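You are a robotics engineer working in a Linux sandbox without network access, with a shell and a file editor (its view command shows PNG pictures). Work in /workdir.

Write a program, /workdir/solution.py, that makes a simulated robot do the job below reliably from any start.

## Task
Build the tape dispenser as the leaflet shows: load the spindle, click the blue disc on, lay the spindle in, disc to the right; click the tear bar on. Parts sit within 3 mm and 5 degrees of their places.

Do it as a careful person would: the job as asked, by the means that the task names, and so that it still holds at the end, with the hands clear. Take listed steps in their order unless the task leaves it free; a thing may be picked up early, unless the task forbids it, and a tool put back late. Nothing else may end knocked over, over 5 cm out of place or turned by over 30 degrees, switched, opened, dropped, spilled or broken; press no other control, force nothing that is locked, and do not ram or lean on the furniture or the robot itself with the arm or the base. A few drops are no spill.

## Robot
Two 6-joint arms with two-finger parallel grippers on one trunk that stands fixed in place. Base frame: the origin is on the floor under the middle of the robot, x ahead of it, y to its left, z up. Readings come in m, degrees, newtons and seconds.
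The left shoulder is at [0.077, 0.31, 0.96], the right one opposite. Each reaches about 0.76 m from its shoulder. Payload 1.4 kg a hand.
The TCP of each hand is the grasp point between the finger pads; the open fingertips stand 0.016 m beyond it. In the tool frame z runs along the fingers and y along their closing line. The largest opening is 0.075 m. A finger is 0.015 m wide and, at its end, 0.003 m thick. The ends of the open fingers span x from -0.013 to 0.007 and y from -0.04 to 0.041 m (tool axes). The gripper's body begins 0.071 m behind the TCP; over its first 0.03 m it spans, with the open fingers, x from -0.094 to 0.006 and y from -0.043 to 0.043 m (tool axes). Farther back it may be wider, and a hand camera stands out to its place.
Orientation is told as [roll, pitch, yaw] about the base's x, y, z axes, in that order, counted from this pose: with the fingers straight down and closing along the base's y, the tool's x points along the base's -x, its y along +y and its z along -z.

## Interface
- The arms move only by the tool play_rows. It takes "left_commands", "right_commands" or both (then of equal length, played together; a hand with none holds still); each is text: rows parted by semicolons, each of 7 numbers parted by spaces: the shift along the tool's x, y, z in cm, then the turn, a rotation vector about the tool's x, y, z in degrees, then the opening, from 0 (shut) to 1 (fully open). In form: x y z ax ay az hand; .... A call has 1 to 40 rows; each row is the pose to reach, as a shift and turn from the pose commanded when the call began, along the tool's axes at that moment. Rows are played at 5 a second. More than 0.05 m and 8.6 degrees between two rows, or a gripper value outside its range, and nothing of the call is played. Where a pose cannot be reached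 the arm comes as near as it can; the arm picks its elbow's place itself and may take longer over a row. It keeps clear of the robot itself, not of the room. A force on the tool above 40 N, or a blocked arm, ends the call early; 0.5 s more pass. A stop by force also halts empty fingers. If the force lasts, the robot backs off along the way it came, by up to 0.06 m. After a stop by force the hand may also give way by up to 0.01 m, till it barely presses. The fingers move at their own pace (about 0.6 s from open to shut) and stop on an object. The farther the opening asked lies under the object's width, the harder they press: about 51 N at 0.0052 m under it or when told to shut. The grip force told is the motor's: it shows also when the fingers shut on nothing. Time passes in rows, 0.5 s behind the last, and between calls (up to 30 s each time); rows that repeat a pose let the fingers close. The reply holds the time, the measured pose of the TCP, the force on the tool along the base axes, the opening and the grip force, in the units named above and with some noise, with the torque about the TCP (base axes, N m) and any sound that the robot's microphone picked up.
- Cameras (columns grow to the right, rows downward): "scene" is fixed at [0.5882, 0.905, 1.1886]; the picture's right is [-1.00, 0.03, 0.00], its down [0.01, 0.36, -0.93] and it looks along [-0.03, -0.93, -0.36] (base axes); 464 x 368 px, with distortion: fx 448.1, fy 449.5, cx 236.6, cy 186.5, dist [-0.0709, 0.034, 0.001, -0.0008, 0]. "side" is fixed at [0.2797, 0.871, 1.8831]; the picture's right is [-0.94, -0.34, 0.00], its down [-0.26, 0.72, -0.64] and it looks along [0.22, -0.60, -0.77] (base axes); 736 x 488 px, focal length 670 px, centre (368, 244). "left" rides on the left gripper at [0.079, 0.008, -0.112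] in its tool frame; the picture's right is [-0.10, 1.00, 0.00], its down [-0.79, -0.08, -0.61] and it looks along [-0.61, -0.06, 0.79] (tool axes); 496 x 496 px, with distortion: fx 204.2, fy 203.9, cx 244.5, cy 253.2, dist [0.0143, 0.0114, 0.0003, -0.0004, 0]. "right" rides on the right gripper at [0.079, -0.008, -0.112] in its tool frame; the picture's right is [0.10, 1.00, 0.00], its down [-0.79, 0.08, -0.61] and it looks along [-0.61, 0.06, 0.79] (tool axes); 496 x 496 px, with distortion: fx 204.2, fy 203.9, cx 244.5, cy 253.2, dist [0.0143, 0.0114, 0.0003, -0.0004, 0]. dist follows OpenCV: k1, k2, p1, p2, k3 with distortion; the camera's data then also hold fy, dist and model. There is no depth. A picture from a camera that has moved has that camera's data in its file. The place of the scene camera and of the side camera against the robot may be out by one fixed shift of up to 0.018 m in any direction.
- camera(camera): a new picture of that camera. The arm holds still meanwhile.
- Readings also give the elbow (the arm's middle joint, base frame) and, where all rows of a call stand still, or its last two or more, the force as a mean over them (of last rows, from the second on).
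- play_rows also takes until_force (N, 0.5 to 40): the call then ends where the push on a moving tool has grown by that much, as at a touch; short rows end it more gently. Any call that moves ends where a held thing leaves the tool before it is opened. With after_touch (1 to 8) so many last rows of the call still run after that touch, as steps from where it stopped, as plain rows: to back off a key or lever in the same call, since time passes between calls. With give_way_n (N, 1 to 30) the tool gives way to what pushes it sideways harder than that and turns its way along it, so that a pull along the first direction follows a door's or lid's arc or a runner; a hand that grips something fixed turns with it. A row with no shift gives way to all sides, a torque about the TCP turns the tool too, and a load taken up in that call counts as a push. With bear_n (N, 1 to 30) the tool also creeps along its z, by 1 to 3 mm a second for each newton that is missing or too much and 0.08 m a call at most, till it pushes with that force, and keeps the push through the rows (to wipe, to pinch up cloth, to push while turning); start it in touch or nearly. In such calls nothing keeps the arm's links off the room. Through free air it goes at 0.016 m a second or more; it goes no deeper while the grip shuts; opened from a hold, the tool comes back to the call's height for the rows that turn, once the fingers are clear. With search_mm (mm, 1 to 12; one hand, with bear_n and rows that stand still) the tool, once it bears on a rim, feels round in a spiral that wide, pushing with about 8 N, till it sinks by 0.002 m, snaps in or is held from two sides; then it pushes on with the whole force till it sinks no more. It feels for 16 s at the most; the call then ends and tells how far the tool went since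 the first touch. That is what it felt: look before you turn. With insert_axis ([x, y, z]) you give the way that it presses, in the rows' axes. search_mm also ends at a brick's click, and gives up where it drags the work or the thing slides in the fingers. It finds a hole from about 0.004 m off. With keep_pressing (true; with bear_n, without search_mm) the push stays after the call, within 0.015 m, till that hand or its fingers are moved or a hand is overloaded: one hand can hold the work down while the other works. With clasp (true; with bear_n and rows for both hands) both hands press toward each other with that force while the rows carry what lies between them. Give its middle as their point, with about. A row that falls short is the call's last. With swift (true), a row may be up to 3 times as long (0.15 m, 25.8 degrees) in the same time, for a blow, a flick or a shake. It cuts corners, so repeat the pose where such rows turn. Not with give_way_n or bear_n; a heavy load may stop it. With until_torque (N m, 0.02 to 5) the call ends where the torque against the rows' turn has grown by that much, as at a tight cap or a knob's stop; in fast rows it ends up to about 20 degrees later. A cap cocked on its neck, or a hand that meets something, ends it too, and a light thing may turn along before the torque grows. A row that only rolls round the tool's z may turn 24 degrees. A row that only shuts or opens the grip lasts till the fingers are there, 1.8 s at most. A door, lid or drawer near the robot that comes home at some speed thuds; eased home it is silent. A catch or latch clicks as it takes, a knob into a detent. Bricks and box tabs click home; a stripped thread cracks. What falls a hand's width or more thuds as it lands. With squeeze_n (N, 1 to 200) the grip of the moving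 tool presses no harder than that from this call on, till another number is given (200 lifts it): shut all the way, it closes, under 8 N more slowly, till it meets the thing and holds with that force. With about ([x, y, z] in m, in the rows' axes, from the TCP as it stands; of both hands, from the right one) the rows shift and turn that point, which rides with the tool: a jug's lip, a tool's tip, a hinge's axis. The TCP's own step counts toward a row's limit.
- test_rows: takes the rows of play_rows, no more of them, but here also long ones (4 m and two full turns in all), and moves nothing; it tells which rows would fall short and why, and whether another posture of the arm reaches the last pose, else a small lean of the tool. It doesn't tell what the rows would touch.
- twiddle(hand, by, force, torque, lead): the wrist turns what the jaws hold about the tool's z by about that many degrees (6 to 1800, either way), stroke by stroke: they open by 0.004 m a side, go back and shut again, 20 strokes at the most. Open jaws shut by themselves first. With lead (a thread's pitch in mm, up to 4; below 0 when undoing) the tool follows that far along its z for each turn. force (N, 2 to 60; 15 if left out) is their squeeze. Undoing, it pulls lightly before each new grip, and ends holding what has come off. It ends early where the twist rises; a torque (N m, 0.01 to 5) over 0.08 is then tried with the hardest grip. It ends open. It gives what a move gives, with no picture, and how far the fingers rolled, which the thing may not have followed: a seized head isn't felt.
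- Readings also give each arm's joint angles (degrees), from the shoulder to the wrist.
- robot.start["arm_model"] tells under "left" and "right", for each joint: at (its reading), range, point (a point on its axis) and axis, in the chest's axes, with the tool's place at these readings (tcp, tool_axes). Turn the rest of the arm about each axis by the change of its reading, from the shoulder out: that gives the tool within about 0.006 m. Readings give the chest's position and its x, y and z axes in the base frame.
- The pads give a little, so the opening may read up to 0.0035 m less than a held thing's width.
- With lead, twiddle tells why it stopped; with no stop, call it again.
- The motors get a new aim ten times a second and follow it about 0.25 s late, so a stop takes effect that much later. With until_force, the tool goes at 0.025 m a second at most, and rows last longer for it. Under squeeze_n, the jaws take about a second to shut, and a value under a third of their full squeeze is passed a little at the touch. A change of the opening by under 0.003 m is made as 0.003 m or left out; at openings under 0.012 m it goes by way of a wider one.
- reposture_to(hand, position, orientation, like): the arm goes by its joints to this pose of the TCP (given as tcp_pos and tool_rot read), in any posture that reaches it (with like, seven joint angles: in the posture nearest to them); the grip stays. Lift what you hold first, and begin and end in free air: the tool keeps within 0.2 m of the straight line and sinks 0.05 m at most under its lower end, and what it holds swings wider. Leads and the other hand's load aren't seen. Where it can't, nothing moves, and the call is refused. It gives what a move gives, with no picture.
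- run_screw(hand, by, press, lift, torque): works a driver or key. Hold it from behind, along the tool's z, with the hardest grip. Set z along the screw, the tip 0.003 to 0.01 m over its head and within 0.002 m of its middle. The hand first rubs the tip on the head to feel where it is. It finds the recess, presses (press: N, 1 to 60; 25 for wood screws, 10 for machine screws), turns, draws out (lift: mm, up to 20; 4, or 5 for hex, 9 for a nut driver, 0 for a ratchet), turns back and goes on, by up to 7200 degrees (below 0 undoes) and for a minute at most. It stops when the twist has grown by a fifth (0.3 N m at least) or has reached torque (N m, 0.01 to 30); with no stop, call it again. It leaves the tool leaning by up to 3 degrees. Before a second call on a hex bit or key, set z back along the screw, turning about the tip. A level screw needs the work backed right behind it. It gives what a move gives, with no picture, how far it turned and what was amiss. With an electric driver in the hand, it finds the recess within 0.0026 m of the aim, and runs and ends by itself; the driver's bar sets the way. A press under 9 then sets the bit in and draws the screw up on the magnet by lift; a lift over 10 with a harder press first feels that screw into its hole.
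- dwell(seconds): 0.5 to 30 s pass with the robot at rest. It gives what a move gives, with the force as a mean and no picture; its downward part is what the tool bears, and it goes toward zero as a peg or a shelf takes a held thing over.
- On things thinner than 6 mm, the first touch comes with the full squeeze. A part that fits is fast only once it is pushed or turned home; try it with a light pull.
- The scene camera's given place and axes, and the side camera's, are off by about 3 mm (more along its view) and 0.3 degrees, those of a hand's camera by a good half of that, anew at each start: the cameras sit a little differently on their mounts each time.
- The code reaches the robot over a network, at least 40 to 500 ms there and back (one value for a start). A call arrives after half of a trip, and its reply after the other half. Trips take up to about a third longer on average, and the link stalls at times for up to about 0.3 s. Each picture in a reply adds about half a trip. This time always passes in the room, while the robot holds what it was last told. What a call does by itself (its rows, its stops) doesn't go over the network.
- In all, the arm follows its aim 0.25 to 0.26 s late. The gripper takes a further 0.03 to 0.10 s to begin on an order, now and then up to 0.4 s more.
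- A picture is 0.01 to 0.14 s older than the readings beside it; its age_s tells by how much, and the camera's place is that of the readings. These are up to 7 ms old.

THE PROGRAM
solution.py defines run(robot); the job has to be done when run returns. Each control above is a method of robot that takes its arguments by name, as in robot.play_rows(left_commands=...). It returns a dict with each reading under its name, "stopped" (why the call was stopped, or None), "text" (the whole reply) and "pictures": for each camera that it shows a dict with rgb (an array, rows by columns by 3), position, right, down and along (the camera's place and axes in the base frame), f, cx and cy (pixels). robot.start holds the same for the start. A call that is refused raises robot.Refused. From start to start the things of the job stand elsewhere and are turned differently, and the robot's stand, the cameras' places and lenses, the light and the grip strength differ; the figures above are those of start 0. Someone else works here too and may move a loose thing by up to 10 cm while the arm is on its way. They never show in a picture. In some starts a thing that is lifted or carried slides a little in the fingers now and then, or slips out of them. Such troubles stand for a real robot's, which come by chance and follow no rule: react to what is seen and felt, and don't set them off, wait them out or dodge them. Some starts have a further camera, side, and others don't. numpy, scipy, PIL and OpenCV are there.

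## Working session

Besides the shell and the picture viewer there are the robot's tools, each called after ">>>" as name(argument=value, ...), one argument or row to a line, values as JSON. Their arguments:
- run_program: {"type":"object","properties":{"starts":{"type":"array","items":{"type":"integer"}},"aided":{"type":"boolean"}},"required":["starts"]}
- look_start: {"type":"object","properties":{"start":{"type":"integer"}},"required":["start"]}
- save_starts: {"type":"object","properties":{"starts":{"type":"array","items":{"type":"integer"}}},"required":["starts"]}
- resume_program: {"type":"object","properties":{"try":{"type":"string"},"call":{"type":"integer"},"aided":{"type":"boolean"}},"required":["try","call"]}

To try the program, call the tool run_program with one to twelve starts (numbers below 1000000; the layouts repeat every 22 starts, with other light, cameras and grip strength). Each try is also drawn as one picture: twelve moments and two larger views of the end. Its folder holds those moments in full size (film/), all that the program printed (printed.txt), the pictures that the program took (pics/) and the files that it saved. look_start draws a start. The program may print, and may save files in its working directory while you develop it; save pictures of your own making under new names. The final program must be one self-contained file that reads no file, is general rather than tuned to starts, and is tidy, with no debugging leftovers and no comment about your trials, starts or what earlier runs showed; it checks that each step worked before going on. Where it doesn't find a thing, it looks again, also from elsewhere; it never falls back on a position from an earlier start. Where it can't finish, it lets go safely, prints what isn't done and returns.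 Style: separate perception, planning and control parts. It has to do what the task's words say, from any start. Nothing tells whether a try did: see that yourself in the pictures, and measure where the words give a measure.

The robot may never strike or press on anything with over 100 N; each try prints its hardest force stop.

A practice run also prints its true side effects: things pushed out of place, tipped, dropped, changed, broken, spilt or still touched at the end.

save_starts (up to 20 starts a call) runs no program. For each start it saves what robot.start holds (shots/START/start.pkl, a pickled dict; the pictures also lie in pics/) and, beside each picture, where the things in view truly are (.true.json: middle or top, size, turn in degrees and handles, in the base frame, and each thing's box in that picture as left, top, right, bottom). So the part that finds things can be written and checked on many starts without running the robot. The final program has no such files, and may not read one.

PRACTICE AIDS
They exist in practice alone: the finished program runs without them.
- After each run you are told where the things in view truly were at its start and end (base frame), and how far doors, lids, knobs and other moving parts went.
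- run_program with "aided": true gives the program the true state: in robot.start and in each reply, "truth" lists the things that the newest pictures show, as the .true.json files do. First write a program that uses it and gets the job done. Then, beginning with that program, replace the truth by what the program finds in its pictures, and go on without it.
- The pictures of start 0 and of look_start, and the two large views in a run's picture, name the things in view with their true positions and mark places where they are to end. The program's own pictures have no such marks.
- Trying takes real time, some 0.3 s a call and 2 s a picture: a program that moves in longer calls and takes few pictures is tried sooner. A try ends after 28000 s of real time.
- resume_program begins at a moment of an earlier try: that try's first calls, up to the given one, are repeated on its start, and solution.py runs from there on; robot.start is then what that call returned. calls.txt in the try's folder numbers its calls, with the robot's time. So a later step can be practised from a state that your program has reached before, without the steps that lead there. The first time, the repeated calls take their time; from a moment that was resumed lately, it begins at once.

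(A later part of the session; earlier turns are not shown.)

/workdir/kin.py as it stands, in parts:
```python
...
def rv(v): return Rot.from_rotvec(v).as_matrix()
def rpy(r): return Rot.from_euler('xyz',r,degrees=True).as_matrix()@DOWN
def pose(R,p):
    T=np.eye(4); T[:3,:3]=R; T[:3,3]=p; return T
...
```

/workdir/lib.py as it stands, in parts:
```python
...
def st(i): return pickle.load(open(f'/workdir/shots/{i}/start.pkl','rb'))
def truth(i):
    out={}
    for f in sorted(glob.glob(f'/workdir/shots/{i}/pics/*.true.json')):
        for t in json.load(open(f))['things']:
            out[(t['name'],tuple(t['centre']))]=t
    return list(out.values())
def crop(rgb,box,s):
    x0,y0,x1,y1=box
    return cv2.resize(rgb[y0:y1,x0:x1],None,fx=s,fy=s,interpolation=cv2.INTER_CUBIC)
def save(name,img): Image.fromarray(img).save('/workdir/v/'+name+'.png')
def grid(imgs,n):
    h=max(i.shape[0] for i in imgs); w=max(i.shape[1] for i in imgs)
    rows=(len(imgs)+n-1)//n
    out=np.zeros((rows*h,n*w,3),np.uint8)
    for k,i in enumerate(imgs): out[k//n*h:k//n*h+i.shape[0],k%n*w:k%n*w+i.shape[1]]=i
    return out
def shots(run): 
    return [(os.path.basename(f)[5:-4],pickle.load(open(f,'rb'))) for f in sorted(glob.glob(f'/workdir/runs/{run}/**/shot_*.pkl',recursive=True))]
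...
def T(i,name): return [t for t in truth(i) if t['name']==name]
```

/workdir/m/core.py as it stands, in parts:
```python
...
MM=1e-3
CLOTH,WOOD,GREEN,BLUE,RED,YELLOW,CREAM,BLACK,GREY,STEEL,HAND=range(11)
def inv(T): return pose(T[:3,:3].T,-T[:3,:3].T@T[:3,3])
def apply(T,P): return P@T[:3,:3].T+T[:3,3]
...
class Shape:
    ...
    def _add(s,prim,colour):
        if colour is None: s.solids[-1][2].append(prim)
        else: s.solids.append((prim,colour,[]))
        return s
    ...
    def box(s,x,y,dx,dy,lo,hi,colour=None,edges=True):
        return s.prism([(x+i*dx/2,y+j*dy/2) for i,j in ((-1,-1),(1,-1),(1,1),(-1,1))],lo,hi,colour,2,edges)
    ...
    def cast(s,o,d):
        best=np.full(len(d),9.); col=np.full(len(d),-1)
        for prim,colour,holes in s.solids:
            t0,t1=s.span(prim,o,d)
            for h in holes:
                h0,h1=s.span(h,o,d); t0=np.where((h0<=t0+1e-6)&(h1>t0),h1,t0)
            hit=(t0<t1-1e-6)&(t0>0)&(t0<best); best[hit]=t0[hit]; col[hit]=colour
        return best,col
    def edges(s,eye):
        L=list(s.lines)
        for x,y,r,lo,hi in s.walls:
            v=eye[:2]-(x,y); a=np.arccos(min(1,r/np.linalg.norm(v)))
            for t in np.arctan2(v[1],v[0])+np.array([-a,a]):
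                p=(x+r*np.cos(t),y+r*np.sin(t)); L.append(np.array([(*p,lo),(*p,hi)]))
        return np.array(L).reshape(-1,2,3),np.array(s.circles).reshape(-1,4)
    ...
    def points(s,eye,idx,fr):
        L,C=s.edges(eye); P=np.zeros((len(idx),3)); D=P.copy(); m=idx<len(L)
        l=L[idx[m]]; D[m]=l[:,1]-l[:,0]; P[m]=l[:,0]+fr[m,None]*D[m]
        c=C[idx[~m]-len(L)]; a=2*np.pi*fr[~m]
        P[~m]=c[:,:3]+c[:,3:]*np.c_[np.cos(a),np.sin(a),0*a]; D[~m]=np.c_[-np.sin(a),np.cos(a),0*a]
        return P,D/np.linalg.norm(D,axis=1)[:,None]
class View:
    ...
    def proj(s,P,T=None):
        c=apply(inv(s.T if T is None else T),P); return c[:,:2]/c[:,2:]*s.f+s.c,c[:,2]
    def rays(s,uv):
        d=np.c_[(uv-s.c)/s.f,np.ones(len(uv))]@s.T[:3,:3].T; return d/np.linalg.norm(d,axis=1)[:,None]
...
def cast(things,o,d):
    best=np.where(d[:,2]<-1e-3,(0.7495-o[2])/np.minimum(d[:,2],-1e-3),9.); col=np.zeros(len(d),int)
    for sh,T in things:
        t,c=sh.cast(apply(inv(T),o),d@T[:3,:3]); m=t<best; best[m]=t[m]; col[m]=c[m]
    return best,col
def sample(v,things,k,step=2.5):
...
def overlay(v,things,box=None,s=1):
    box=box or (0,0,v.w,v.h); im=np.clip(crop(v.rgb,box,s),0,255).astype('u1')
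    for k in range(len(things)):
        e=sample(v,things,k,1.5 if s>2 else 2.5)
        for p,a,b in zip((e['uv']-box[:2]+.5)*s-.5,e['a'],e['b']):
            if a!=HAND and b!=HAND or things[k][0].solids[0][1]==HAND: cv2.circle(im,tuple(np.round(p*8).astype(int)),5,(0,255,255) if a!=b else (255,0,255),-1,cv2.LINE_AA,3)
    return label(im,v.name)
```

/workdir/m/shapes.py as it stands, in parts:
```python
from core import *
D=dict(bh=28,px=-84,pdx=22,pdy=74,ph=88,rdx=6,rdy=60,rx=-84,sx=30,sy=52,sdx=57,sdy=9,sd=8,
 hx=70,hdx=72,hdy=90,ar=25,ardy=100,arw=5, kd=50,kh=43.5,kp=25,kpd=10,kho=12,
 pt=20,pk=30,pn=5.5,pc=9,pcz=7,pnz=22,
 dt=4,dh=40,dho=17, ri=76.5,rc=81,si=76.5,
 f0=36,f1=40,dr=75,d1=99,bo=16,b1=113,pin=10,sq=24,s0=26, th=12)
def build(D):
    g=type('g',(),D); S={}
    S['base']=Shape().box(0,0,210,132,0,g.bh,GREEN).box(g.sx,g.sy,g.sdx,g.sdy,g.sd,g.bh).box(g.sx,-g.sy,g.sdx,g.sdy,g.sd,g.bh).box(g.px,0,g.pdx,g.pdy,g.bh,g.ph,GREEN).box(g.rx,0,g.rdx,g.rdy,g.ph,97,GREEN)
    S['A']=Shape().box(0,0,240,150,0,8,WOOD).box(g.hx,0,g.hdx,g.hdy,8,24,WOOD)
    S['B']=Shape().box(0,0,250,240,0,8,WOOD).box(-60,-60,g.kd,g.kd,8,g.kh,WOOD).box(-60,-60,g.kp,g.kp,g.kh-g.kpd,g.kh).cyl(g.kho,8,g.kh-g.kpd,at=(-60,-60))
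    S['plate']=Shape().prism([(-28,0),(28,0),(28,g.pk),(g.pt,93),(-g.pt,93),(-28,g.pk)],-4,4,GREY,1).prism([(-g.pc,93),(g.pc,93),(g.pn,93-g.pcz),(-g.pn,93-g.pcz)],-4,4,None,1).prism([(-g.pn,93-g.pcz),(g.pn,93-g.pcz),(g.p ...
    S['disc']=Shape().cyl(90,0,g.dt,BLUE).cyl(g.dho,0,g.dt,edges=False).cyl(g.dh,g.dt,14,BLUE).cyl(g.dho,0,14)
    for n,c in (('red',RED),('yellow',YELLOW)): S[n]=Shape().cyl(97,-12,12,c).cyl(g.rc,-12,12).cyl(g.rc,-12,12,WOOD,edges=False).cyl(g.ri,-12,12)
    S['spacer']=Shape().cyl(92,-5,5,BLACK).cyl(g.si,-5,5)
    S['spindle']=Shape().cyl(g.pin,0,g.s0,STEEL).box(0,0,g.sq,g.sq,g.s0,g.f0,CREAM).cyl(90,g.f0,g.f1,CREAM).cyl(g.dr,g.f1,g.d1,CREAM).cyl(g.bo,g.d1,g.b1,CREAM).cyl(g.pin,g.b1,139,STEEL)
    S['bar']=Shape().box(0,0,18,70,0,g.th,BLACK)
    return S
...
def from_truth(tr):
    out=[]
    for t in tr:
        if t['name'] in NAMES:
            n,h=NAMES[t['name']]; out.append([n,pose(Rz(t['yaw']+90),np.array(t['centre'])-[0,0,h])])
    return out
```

View /workdir/v/a.png

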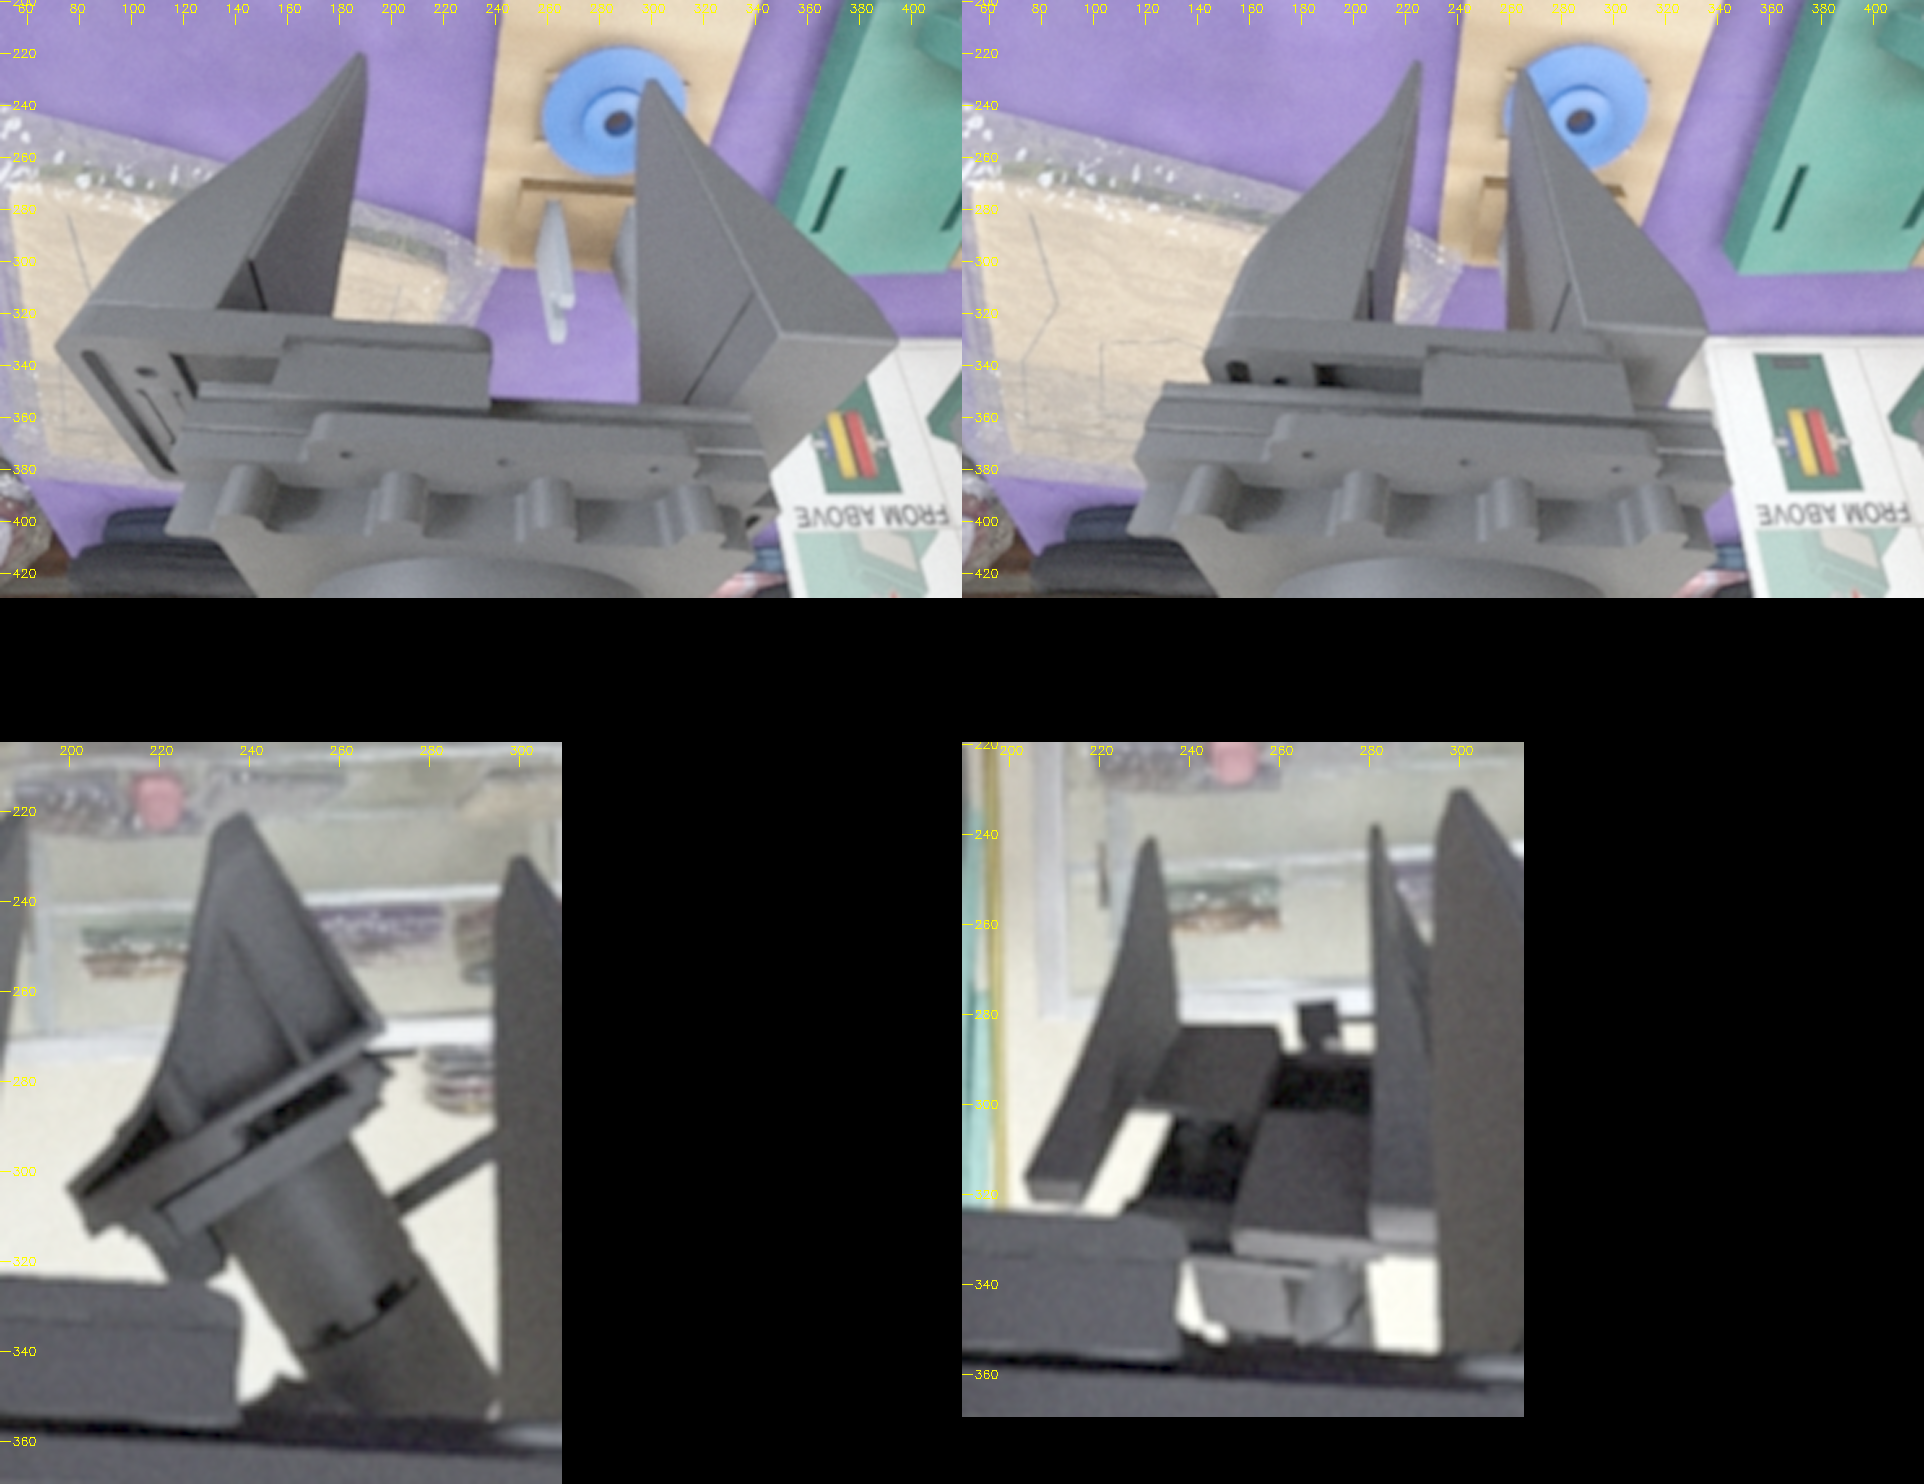

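```bash
cd /workdir/m; python3 -c "
from shapes import *
np.set_printoptions(precision=1,suppress=True)
d=st(2); p=d['pictures']['right']; Tt=pose(rpy(d['right_tool_rot']),d['right_tcp_pos']); v=View(p); v.T=inv(Tt)@v.T; print(v.T[:3,3]*1000)
def tri(a,b,sh):
    d=v.rays(np.array([a,b],float)); t=np.linalg.lstsq(np.c_[d[0],-d[1]],np.array([0,-sh,0]),rcond=None)[0]; return (v.T[:3,3]+t[0]*d[0])*1000
for n,a,b,sg in [('tipL',(188,220),(224.5,223),1),('innerL',(133,318),(201,322),1),('outL',(72,333),(143,338),1),('outL2',(85,316),(152,321),1),('outL3',(101,293),(162,297),1),('rack',(237,333),(297,338),1),('rack2',(238,357),(306,361),1),
 ('tipR',(300,229.5),(265.5,226),-1),('innerR',(350,327),(289,323),-1),('outR',(395,331),(336,326.5),-1),('outR2',(382,310),(330,309),-1)]: print(n,tri(a,b,sg*0.02512))
def ony(a,y):
    d=v.rays(np.array([a],float))[0]; return (v.T[:3,3]+d*(y-v.T[1,3])/d[1])*1000
for a in [(296,240),(294.5,260),(295,300),(295,355),(303,231),(320,275),(340,312)]: print(a,ony(a,0.0375))
def onz(a,z):
    d=v.rays(np.array([a],float))[0]; return (v.T[:3,3]+d*(z-v.T[2,3])/d[2])*1000
for a in [(128,347),(335,357),(113,400),(345,400)]: print(a,onz(a,-0.078))
"
cd /workdir; python3 -c "
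from lib import *
save('a',grid([crop(st(2)['pictures']['scene']['rgb'],(230,60,464,300),3),crop(st(5)['pictures']['scene']['rgb'],(210,0,444,180),3),crop(st(3)['pictures']['side']['rgb'],(260,0,494,220),3)],3))"
```

```text
[  78.5   -8.1 -112.3]
tipL [  7.  -40.2  13. ]
innerL [  9.1 -42.9 -67. ]
outL [  4.8 -63.4 -71.7]
outL2 [  6.1 -62.1 -65.4]
outL3 [  7.2 -61.6 -54.8]
rack [  1.4  -3.5 -66.1]
rack2 [  3.8  -3.1 -77. ]
tipR [ 6.4 39.1 14.2]
innerR [  8.9  41.7 -65.3]
outR [  8.   61.3 -65.3]
outR2 [  5.9  63.6 -53.2]
(296, 240) [-0.9 37.5 11.4]
(294.5, 260) [-12.4  37.5   2.3]
(295, 300) [-29.1  37.5 -20.9]
(295, 355) [-50.5  37.5 -48.2]
(303, 231) [11.5 37.5  3.8]
(320, 275) [  9.9  37.5 -36.5]
(340, 312) [ 12.8  37.5 -61.2]
(128, 347) [  9.3 -39.9 -78. ]
(335, 357) [  9.4  30.6 -78. ]
(113, 400) [-43.  -59.5 -78. ]
(345, 400) [-31.9  51.3 -78. ]
```

View /workdir/v/a.png

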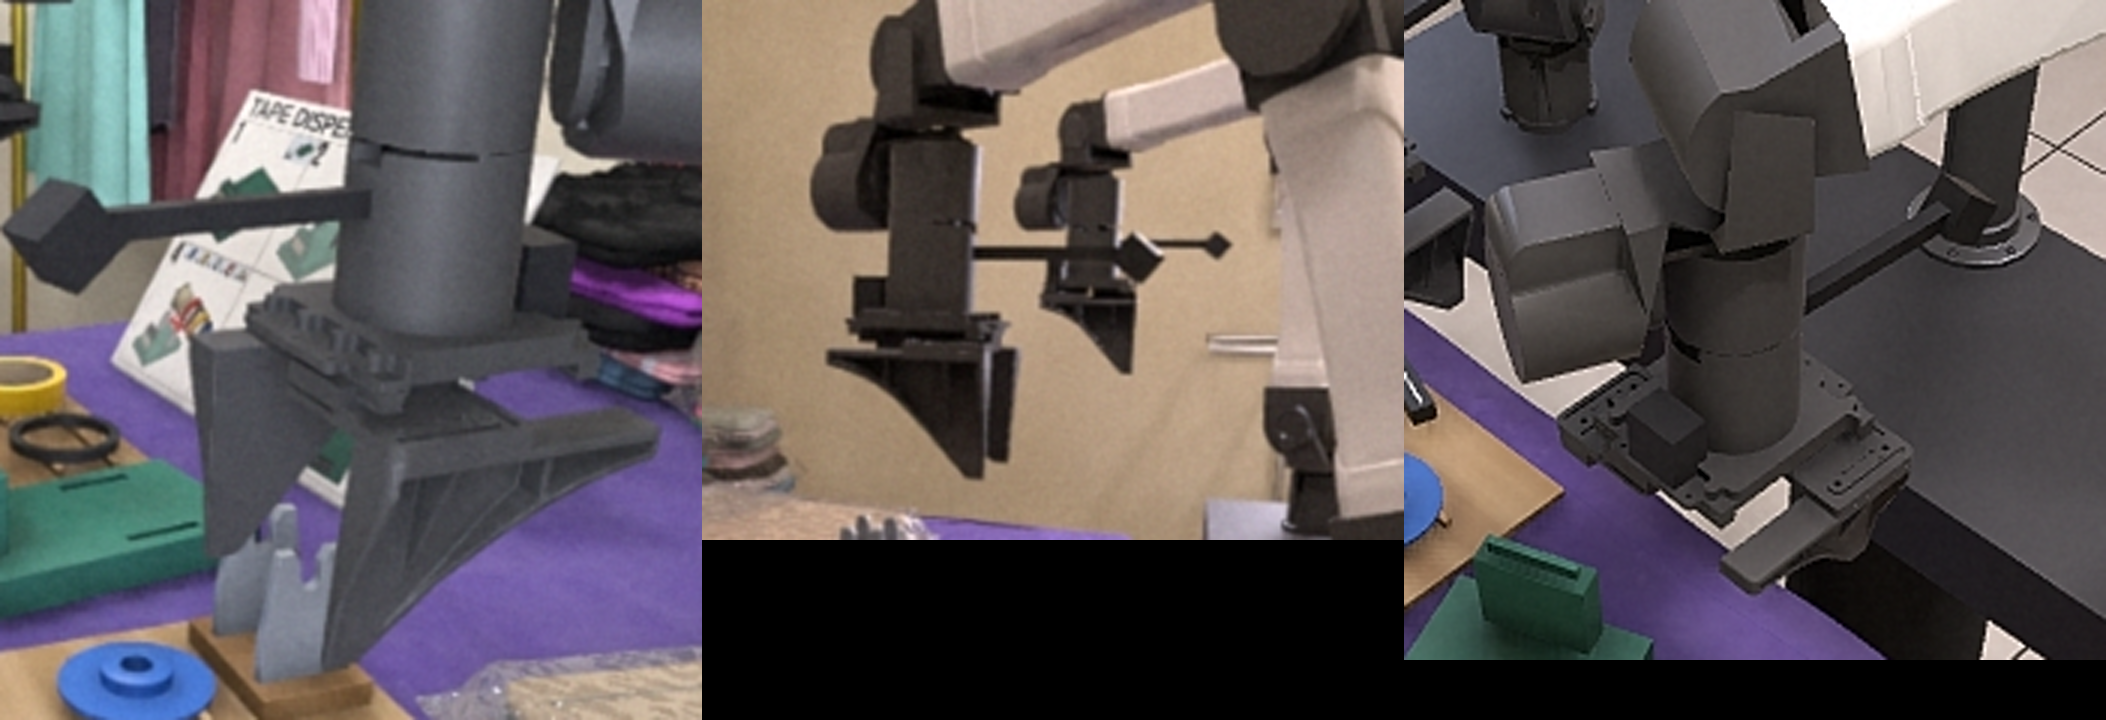

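```bash
cd /workdir/m; cat > fit.py <<'E'
from shapes import *
from scipy.spatial import ConvexHull
def hull(s,pts,colour):
    e=np.unique(np.round(ConvexHull(np.array(pts)*MM).equations,7),axis=0); return s._add((e[:,:3],-e[:,3]),colour)
def hand(opening,side,g=2):
    s=Shape(); h=opening/2/MM
    for k in (-1,1):
        hull(s,[(x,k*(h+y),z) for x,y,z in [(7+g,-g,16+g),(7+g,4+g,16+g),(-7-g,-g,16+g),(-7-g,4+g,16+g),(7+g,-g,-76),(7+g,25+g,-76),(7+g,25+g,-54),(-72,-g,-76),(-72,25+g,-76),(-56,-g,-54),(-56,25+g,-54)]],HAND)
    k=1 if side=='left' else -1
    s.box(-15,k*(h-17),44+2*g,38+2*g,-78,-64+g,HAND,False)
    s.box(-44,0,106,90,-92,-75+g,HAND,False).box(-44,0,64,64,-200,-92,HAND,False)
    return s
MOUNT={}
for side in ('left','right'):
    MOUNT[side]=pose(Rot.from_matrix(np.array({'left':[[-0.0976,0.9952,0],[-0.788,-0.0773,-0.611],[-0.608,-0.0596,0.7917]],'right':[[0.0976,0.9952,0],[-0.788,0.0773,-0.611],[-0.608,0.0596,0.7917]]}[side]).T).as_matrix(),[0.0786,0.008 if side=='left' else -0.008,-0.1122])
def classes(v):
    hsv=cv2.cvtColor(cv2.GaussianBlur(np.clip(v.rgb,1,255),(0,0),0.6)/255,cv2.COLOR_RGB2HSV); H,S,V=hsv.transpose(2,0,1)
    def hb(c,w): return abs((H-c+180)%360-180)<w
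    P=np.zeros(H.shape+(10,),'f4')
    P[...,CLOTH]=hb(258,22)&(S>.25); P[...,GREEN]=hb(160,25)&(S>.25); P[...,BLUE]=hb(218,14)&(S>.4); P[...,RED]=hb(356,14)&(S>.4)
    P[...,YELLOW]=hb(47,9)&(S>.65); P[...,WOOD]=hb(28,14)&(S>.28)&(S<.8)&(P[...,YELLOW]==0); P[...,CREAM]=hb(42,25)&(S>.06)&(S<=.28)&(V>.35)
    P[...,BLACK]=(V<.36)&((S<.28)|(V<.12)); P[...,GREY]=(S<.2)&(V>.25)&(P[...,CREAM]==0); P[...,STEEL]=P[...,GREY]
    return P
def search(v,e,own,R,crease):
    ok=(e['a']!=HAND)&(e['b']!=HAND)&((e['a']!=e['b'])|crease)
    e={k:(x[ok] if k!='eye' else x) for k,x in e.items()}; N=ok.sum()
    if N==0: return None
    if not hasattr(v,'P'): v.P=classes(v)
    t=np.arange(-R-3,R+3.01,0.5); g=(e['uv'][:,None]+t[None,:,None]*e['n'][:,None]).astype('f4'); tg=(e['n'][:,None,::-1]*[1,-1]).astype('f4')
    pr=sum(cv2.remap(v.rgb,g+k*tg,None,cv2.INTER_CUBIC,borderMode=cv2.BORDER_REPLICATE) for k in (-1,0,1))/3
    G=np.zeros(pr.shape[:2]); G[:,2:-2]=np.linalg.norm(pr[:,4:]+pr[:,3:-1]-pr[:,1:-3]-pr[:,:-4],axis=2)/3
    gi=np.round(g).astype(int); x=np.clip(gi[...,0],0,v.w-1); y=np.clip(gi[...,1],0,v.h-1)
    Pa=v.P[y,x,e['a'][:,None]]; Pb=v.P[y,x,e['b'][:,None]]; A=np.zeros_like(G)
    A[:,4:-4]=np.where((e['a']!=e['b'])[:,None],(np.clip(Pa[:,:-8]-Pa[:,8:],0,1)+np.clip(Pb[:,8:]-Pb[:,:-8],0,1))**2/4+0.02,0.5*np.maximum(Pa[:,:-8],Pa[:,8:])+0.02)
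    pk=np.zeros_like(G,bool); pk[:,6:-6]=(G[:,6:-6]>=G[:,5:-7])&(G[:,6:-6]>G[:,7:-5])
    if hasattr(v,'mask'): pk&=~v.mask[y,x]
    Sc=pk*A*G**2/(G**2+8**2); j=np.argsort(-Sc,1)[:,:4]; j=np.clip(j,1,len(t)-2); i=np.arange(N)[:,None]
    off=0.5*(G[i,j-1]-G[i,j+1])/np.minimum(G[i,j-1]-2*G[i,j]+G[i,j+1],-1e-6)
    e['cand']=t[j]+0.5*np.clip(off,-.5,.5)+np.sum(e['n']*e['uv'],1)[:,None]; e['score']=Sc[i,j]
    return e
def pull(e,uv,sig):
    r=e['cand']-np.sum(e['n']*uv,1)[:,None]; w=e['score']*np.exp(-r**2/2/sig**2); s=w.sum(1)
    return (w*r).sum(1)/(s+1e-12),s/(s+0.1)
def jac(v,W,n,c):
    Rm=v.T[:3,:3]; q=(W-v.T[:3,3])@Rm; nf=n*v.f
    g=np.c_[nf/q[:,2:],-np.sum(nf*q[:,:2],1)/q[:,2]**2]@Rm.T
    return np.c_[g,np.cross(W-c,g)]
def nudge(T,d): return pose(rv(d[3:])@T[:3,:3],T[:3,3]+d[:3])
def diff(T,T0): return np.r_[T[:3,3]-T0[:3,3],Rot.from_matrix(T[:3,:3]@T0[:3,:3].T).as_rotvec()]
def withhand(v,things): return things+([(hand(v.opening,v.side),v.T@inv(MOUNT[v.side]))] if v.side in MOUNT else [])
def prep(v,side,opening=0.075):
    v.side=side; v.opening=opening
    if side in MOUNT:
        yy,xx=np.mgrid[:v.h:2,:v.w:2]; Th=v.T@inv(MOUNT[side]); t,c=hand(opening,side).cast(MOUNT[side][:3,3],v.rays(np.c_[xx.ravel(),yy.ravel()].astype(float))@Th[:3,:3])
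        v.mask=cv2.resize((c==HAND).reshape(xx.shape).astype('u1'),(v.w,v.h))>0
    return v
def fitcam(v,things,use,stages=((30,(16,12,9,6,4,3),False),(8,(4,3,2,1.5,1),False),(3,(1.5,1,.7,.7),True))):
    for R,sigs,cr in stages:
        th=withhand(v,things); E=[search(v,sample(v,th,k,3),0,R,cr) for k in use]; E=[e for e in E if e]
        if not E: return 0,0
        e={k:np.concatenate([x[k] for x in E]) for k in ('W','n','cand','score')}
        for sig in sigs:
          for _ in range(2):
            r,w=pull(e,v.proj(e['W'])[0],sig); J=-jac(v,e['W'],e['n'],v.T[:3,3]); w=w/sig**2/5
            Pi=np.diag(1/np.array([.015]*3+[.08]*3)**2)
            v.T=nudge(v.T,np.linalg.solve(J.T@(J*w[:,None])+Pi,J.T@(w*r)-Pi@diff(v.T,v.T0)))
    r,w=pull(e,v.proj(e['W'])[0],0.7); return w.mean(),np.sqrt(np.sum(w*r*r)/w.sum())
E
cat > f1.py <<'E'
from fit import *
np.set_printoptions(precision=1,suppress=True,linewidth=200)
S=build(D); th=from_truth(truth(0)); things=[(S[n],T) for n,T in th]; names=[n for n,_ in th]
sh=shots('004_start0'); V=[]
for s in sh:
    k=s[0]
    if k.endswith(('side','scene')): continue
    v=prep(View(pic(s),k),k[4:]); use=[i for i,n in enumerate(names) if n not in ('red','yellow') and not(n=='spindle' and int(k[:3])>23)]
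    q=fitcam(v,things,use); Th=v.T@inv(MOUNT[v.side]); Th0=v.T0@inv(MOUNT[v.side]); d=diff(Th,Th0)
    print(k,'%.2f %.2f'%q,d[:3]*1000,np.degrees(d[3:])); V.append(v)
pickle.dump({v.name:v.T for v in V},open('cams0.pkl','wb'))
save('a',grid([overlay(v,withhand(v,things),(0,20,496,340),1.3) for v in V if v.name[:3] in ('007','013','009','018','020','023','024','015','014')],3))
E
time python3 f1.py
```

```text
000_right 0.58 0.68 [ 0.9 -5.2  7.4] [ 0.7  5.9 -0.8]
001_right 0.69 0.67 [ 0.1 -7.2  0.5] [ 0.2  5.7 -0.8]
002_right 0.69 0.54 [-1.2 -3.6  0. ] [-0.2  5.4 -0.7]
003_right 0.64 0.47 [ 5.  -4.6 10.5] [-0.2  5.1 -1.2]
004_right 0.62 0.52 [ 0.7 -4.3  4.8] [ 0.8  5.6 -0.6]
005_right 0.68 0.65 [ 0.5 -6.   0.4] [ 0.3  6.2 -0.7]
006_right 0.69 0.48 [-0.6 -5.1 -0.7] [-0.2  5.6 -0.7]
007_right 0.68 0.55 [-2.3 -5.4  0.9] [ 0.6  5.2 -0.6]
008_right 0.68 0.55 [-1.8 -4.6 -4.6] [ 0.9  6.  -0.5]
009_right 0.64 0.57 [-1.9 -2.8 -4.6] [ 0.9  5.4 -0.6]
010_right 0.59 0.54 [-1.8 -8.9 -3.4] [-0.1  5.6 -0.5]
013_right 0.68 0.50 [  3.5 -15.7   1. ] [-1.3  5.6 -0.9]
014_right 0.63 0.59 [  2.4 -17.   -3.9] [-2.   5.7 -0.4]
015_right 0.65 0.62 [  0.4 -11.5  -2.9] [-0.8  5.6 -0.6]
016_right 0.68 0.54 [  3.9 -15.4   1.9] [-1.7  5.  -0.6]
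017_right 0.63 0.59 [  3.9 -18.   -7.6] [-2.5  5.4 -0.5]
018_right 0.60 0.69 [  9.1 -15.2  -0.2] [-1.7  6.6 -0.5]
019_right 0.73 0.43 [  2.6 -13.4   3.2] [-1.2  5.2 -0.4]
020_left 0.67 0.52 [5.6 8.9 3.2] [2.8 3.  0.5]
021_left 0.66 0.56 [ 4.1 12.2 -1.7] [3.2 3.1 0.8]
022_left 0.68 0.42 [3.8 5.3 3.3] [2.7 3.1 0.5]
023_left 0.68 0.45 [0.1 5.4 0.3] [1.9 4.1 0.7]
024_left 0.72 0.45 [ 1.7  8.3 -0.2] [2.3 3.3 0.6]
025_left 0.69 0.43 [0.2 3.7 1. ] [1.7 4.  0.6]
026_left 0.71 0.37 [-0.6  0.3 -0.4] [0.2 4.2 0.5]
027_left 0.72 0.38 [-1.7 -2.   1.6] [-0.   4.1  0.9]
028_left 0.74 0.46 [-1.2 -0.5  0.9] [-0.   4.1  0.9]
029_left 0.78 0.36 [-2.1 -3.9  2.2] [-0.2  3.7  0.9]
real	0m13.492s
user	0m17.029s
sys	0m0.814s
```

View /workdir/v/a.png

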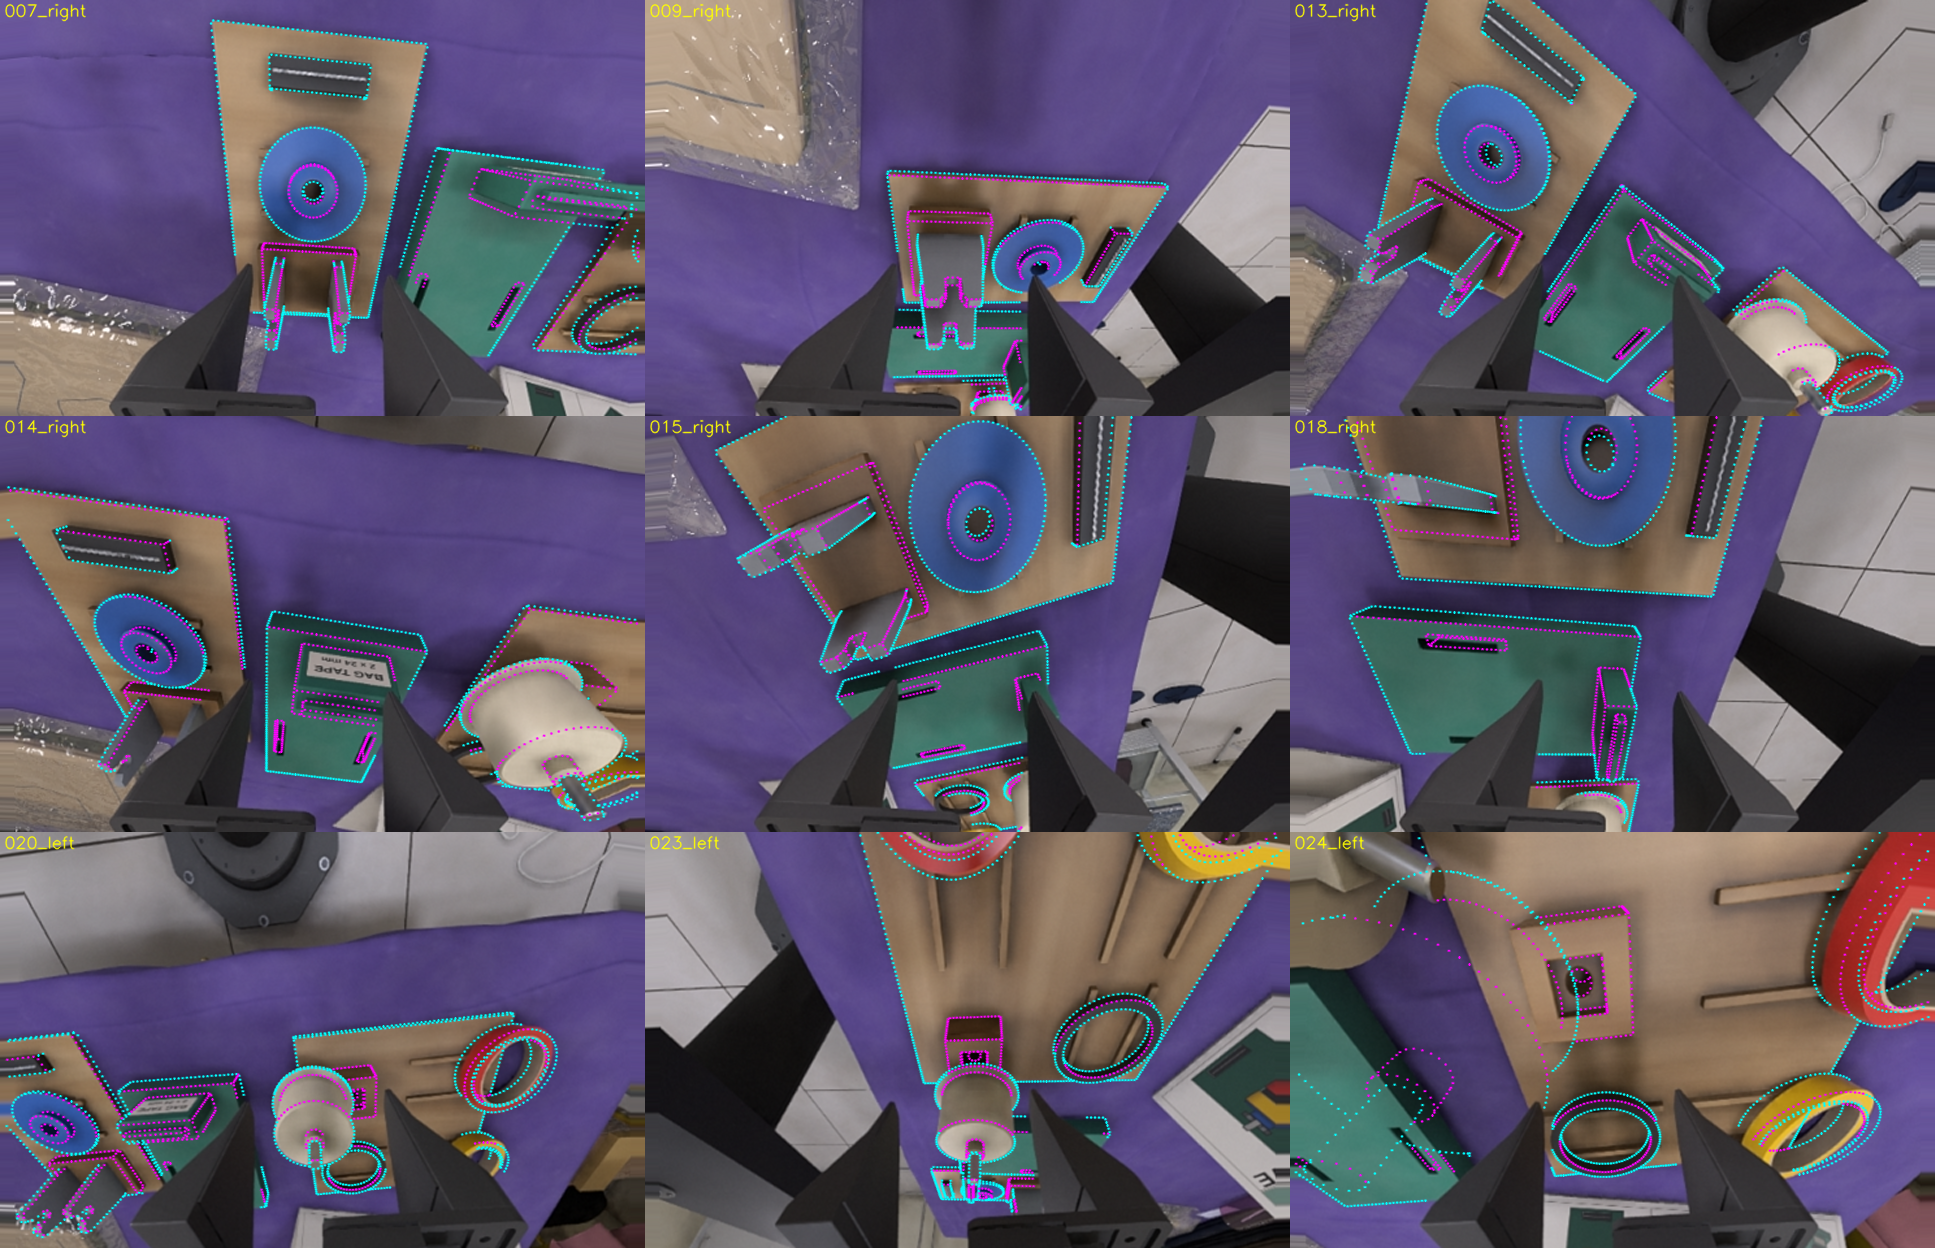

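```bash
cd /workdir/m; cat > ba.py <<'E'
from fit import *
np.set_printoptions(precision=2,suppress=True,linewidth=200)
def bundle(V,th,D,free,present,stages,pri):
    D0=dict(D); T0=[T.copy() for _,T in th]
    for R,sigs in stages:
        S=build(D); obs=[]
        for iv,v in enumerate(V):
            ks=[k for k in range(len(th)) if present(v,th[k][0])]; things=withhand(v,[(S[th[k][0]],th[k][1]) for k in ks])
            for j,k in enumerate(ks):
                e=search(v,sample(v,things,j,3),0,R,True)
                if e: obs.append((iv,k,e))
        for sig in sigs:
            S=build(D); Sd=[build({**D,f:D[f]+0.1}) for f in free]; n=6*len(V)+6*len(th)+len(free); H=np.zeros((n,n)); g=np.zeros(n); tot=[]
            for iv,k,e in obs:
                v=V[iv]; nm,T=th[k]; P=S[nm].points(e['eye'],e['idx'],e['fr'])[0]; W=apply(T,P); r,w=pull(e,v.proj(W)[0],sig); tot.append(np.c_[r,w])
                Jt=jac(v,W,e['n'],T[:3,3]); Jd=[]; id=[]
                for m,f in enumerate(free):
                    if f in USES[nm]: Jd.append(np.sum(Jt[:,:3]*((Sd[m][nm].points(e['eye'],e['idx'],e['fr'])[0]-P)@T[:3,:3].T),1)/0.1); id.append(n-len(free)+m)
                J=np.c_[-jac(v,W,e['n'],v.T[:3,3]),Jt,np.array(Jd).reshape(len(id),len(W)).T]; ix=np.r_[6*iv+np.arange(6),6*len(V)+6*k+np.arange(6),id].astype(int)
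                w=w/0.4**2/4; H[np.ix_(ix,ix)]+=J.T@(J*w[:,None]); g[ix]+=J.T@(w*r)
            p=np.r_[np.tile([.015]*3+[.08]*3,len(V)),np.concatenate([pri(nm) for nm,_ in th]),[3.]*len(free)]**-2
            x=np.r_[np.concatenate([diff(v.T,v.T0) for v in V]),np.concatenate([diff(T,t0) for (_,T),t0 in zip(th,T0)]),[D[f]-D0[f] for f in free]]
            C=np.linalg.inv(H+np.diag(p)); d=C@(g-p*x)
            for iv,v in enumerate(V): v.T=nudge(v.T,d[6*iv:6*iv+6])
            for k in range(len(th)): th[k][1]=nudge(th[k][1],d[6*len(V)+6*k:][:6])
            for m,f in enumerate(free): D[f]+=d[n-len(free)+m]
        tot=np.concatenate(tot); print(R,'inl %.2f rms %.3f'%(tot[:,1].mean(),np.sqrt(np.sum(tot[:,1]*tot[:,0]**2)/tot[:,1].sum())))
    print(' '.join('%s=%.2f(%.2f)'%(f,D[f],np.sqrt(C[n-len(free)+m,n-len(free)+m])) for m,f in enumerate(free)))
    for (nm,T),t0 in zip(th,T0): d=diff(T,t0); print(nm,d[:3]*1000,np.degrees(d[3:]))
USES={}
S0=build(D)
for nm in S0:
    USES[nm]=set()
for f in D:
    S1=build({**D,f:D[f]+0.1})
    for nm in S0:
        a,b=S0[nm].edges(np.ones(3)),S1[nm].edges(np.ones(3))
        if not(np.allclose(a[0],b[0]) and np.allclose(a[1],b[1])): USES[nm].add(f)
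def pri(nm):
    if nm in('red','yellow'): return [.005]*3+[.3,.3,.01]
    if nm in('A','B','base'): return [.0005,.0005,.0001,.0005,.0005,.005]
    return [.001,.001,.0005,.003,.003,.01]
if __name__=='__main__':
    th=from_truth(truth(0)); cams=pickle.load(open('cams0.pkl','rb')); V=[]
    for t in th:
        if t[0] in('red','yellow'): t[1][:3,:3]=rv(np.radians([-13,0,0]))
    for s in shots('004_start0'):
        if s[0] in cams: v=prep(View(pic(s),s[0]),s[0][4:]); v.T=cams[s[0]]; V.append(v)
    present=lambda v,n: not(n=='spindle' and int(v.name[:3])>23)
    bundle(V,th,D,list(D),present,((8,(4,3,3,2,2)),(5,(2,1.5,1.5,1,1)),(3,(1,.8,.7,.7)),(2,(.7,.6,.6))),pri)
    pickle.dump((D,th,{v.name:v.T for v in V}),open('ba0.pkl','wb'))
E
sed -i "s/^ f0=36/ b0=0,bl=210,bw=132,pw=28,pth=4,do=90,ro=97,rh=12,so=92,sh=5,fl=90,bd=18,bll=70,dtop=14,ptop=93,stop=139,rtop=97,f0=36/; s/box(0,0,210,132,0,g.bh/box(0,0,g.bl,g.bw,g.b0,g.bh/; s/g.ph,97,GREEN/g.ph,g.rtop,GREEN/; s/(-28,0),(28,0),(28,g.pk),(g.pt,93),(-g.pt,93),(-28,g.pk)\],-4,4/(-g.pw,0),(g.pw,0),(g.pw,g.pk),(g.pt,93),(-g.pt,93),(-g.pw,g.pk)],-g.pth,g.pth/; s/,-4,4,None/,-g.pth,g.pth,None/g; s/cyl(90,0,g.dt/cyl(g.do,0,g.dt/; s/cyl(97,-12,12,c)/cyl(g.ro,-12,12,c)/; s/cyl(92,-5,5/cyl(g.so,-5,5/; s/cyl(90,g.f0/cyl(g.fl,g.f0/; s/box(0,0,18,70/box(0,0,g.bd,g.bll/; s/g.b1,139/g.b1,g.stop/; s/sx=30,sy=52/sx=35,sy=50/" shapes.py
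time python3 ba.py
```

```text
8 inl 0.81 rms 0.586
5 inl 0.78 rms 0.396
3 inl 0.75 rms 0.346
2 inl 0.73 rms 0.324
bh=30.45(0.14) px=-88.12(0.09) pdx=21.66(0.07) pdy=70.58(0.13) ph=87.83(0.16) rdx=-0.01(0.08) rdy=57.92(0.26) rx=-85.61(0.10) sx=35.20(0.14) sy=48.61(0.05) sdx=57.66(0.26) sdy=8.54(0.08) sd=7.96(0.39) hx=70.64(0.08) hdx=70.13(0.12) hdy=99.91(0.11) ar=25.00(3.00) ardy=100.00(3.00) arw=5.00(3.00) kd=49.43(0.07) kh=43.71(0.09) kp=25.18(0.11) kpd=8.95(0.20) kho=13.53(0.22) pt=20.34(0.08) pk=28.96(0.46) pn=6.47(0.07) pc=10.47(0.10) pcz=6.96(0.14) pnz=22.29(0.18) dt=3.87(0.10) dh=41.86(0.07) dho=19.02(0.11) ri=76.09(0.07) rc=80.48(0.08) si=75.91(0.12) b0=3.22(0.16) bl=210.40(0.14) bw=132.47(0.09) pw=28.97(0.09) pth=3.82(0.02) do=90.27(0.06) ro=97.50(0.07) rh=12.00(3.00) so=92.19(0.11) sh=5.00(3.00) fl=90.90(0.13) bd=17.81(0.05) bll=69.69(0.11) dtop=14.00(3.00) ptop=93.00(3.00) stop=139.44(0.47) rtop=98.19(0.17) f0=37.34(0.47) f1=37.78(0.46) dr=71.47(0.14) d1=99.82(0.45) bo=17.10(0.20) b1=114.48(0.48) pin=11.77(0.22) sq=24.00(3.00) s0=26.00(3.00) th=14.36(0.18)
base [0.16 0.07 0.01] [-0.   -0.02 -0.  ]
plate [ 0.06 -0.6   0.95] [0.03 0.06 0.21]
plate [ 0.21 -0.93  0.94] [-0.09 -0.06  0.07]
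spindle [-0.12  0.87  0.21] [ 0.26 -0.09  0.  ]
red [ 0.17  1.95 -0.05] [ 0.05 -1.69  0.  ]
yellow [-0.02  1.76  0.46] [-2.48  0.47 -0.  ]
spacer [0.3  1.03 0.12] [-0.02 -0.02  0.  ]
disc [-0.2  -0.77 -0.06] [ 0.1  -0.21  0.  ]
bar [-0.59 -0.7   1.23] [ 0.11 -0.32  0.04]
B [-0.03  1.12 -0.06] [ 0.01  0.02 -0.05]
A [-0.35 -0.79 -0.09] [0.   0.   0.01]
real	0m22.054s
user	0m23.546s
sys	0m0.784s
```

```bash
cd /workdir/m; cat > v1.py <<'E'
from ba import *
Df,th,cams=pickle.load(open('ba0.pkl','rb')); Df.update(rdx=6,rx=-88,rtop=97,rdy=58,f0=35,f1=38.5); S=build(Df); sh=dict(shots('004_start0'))
def c(k,x,y,w,s):
    v=prep(View(list(sh[k]['pictures'].values())[0],k),k[4:]); v.T=cams[k]; v.rgb=255*(np.clip(v.rgb,0,255)/200)**0.8
    return overlay(v,withhand(v,[(S[n],T) for n,T in th if not(n=='spindle' and int(k[:3])>23)]),(x,y,x+w,y+w),s)
save('a',grid([c('019_right',205,205,100,5),c('018_right',200,205,100,5),c('018_right',70,140,100,5),c('017_right',200,180,100,5),
 c('009_right',190,180,125,4),c('015_right',60,90,125,4),c('018_right',0,30,166,3),c('015_right',190,20,125,4),
 c('024_left',160,60,125,4),c('014_right',345,185,150,3.33),c('017_right',345,225,150,3.33),c('015_right',300,60,100,5)],4))
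E
python3 v1.py
```

```text
(no output)
```

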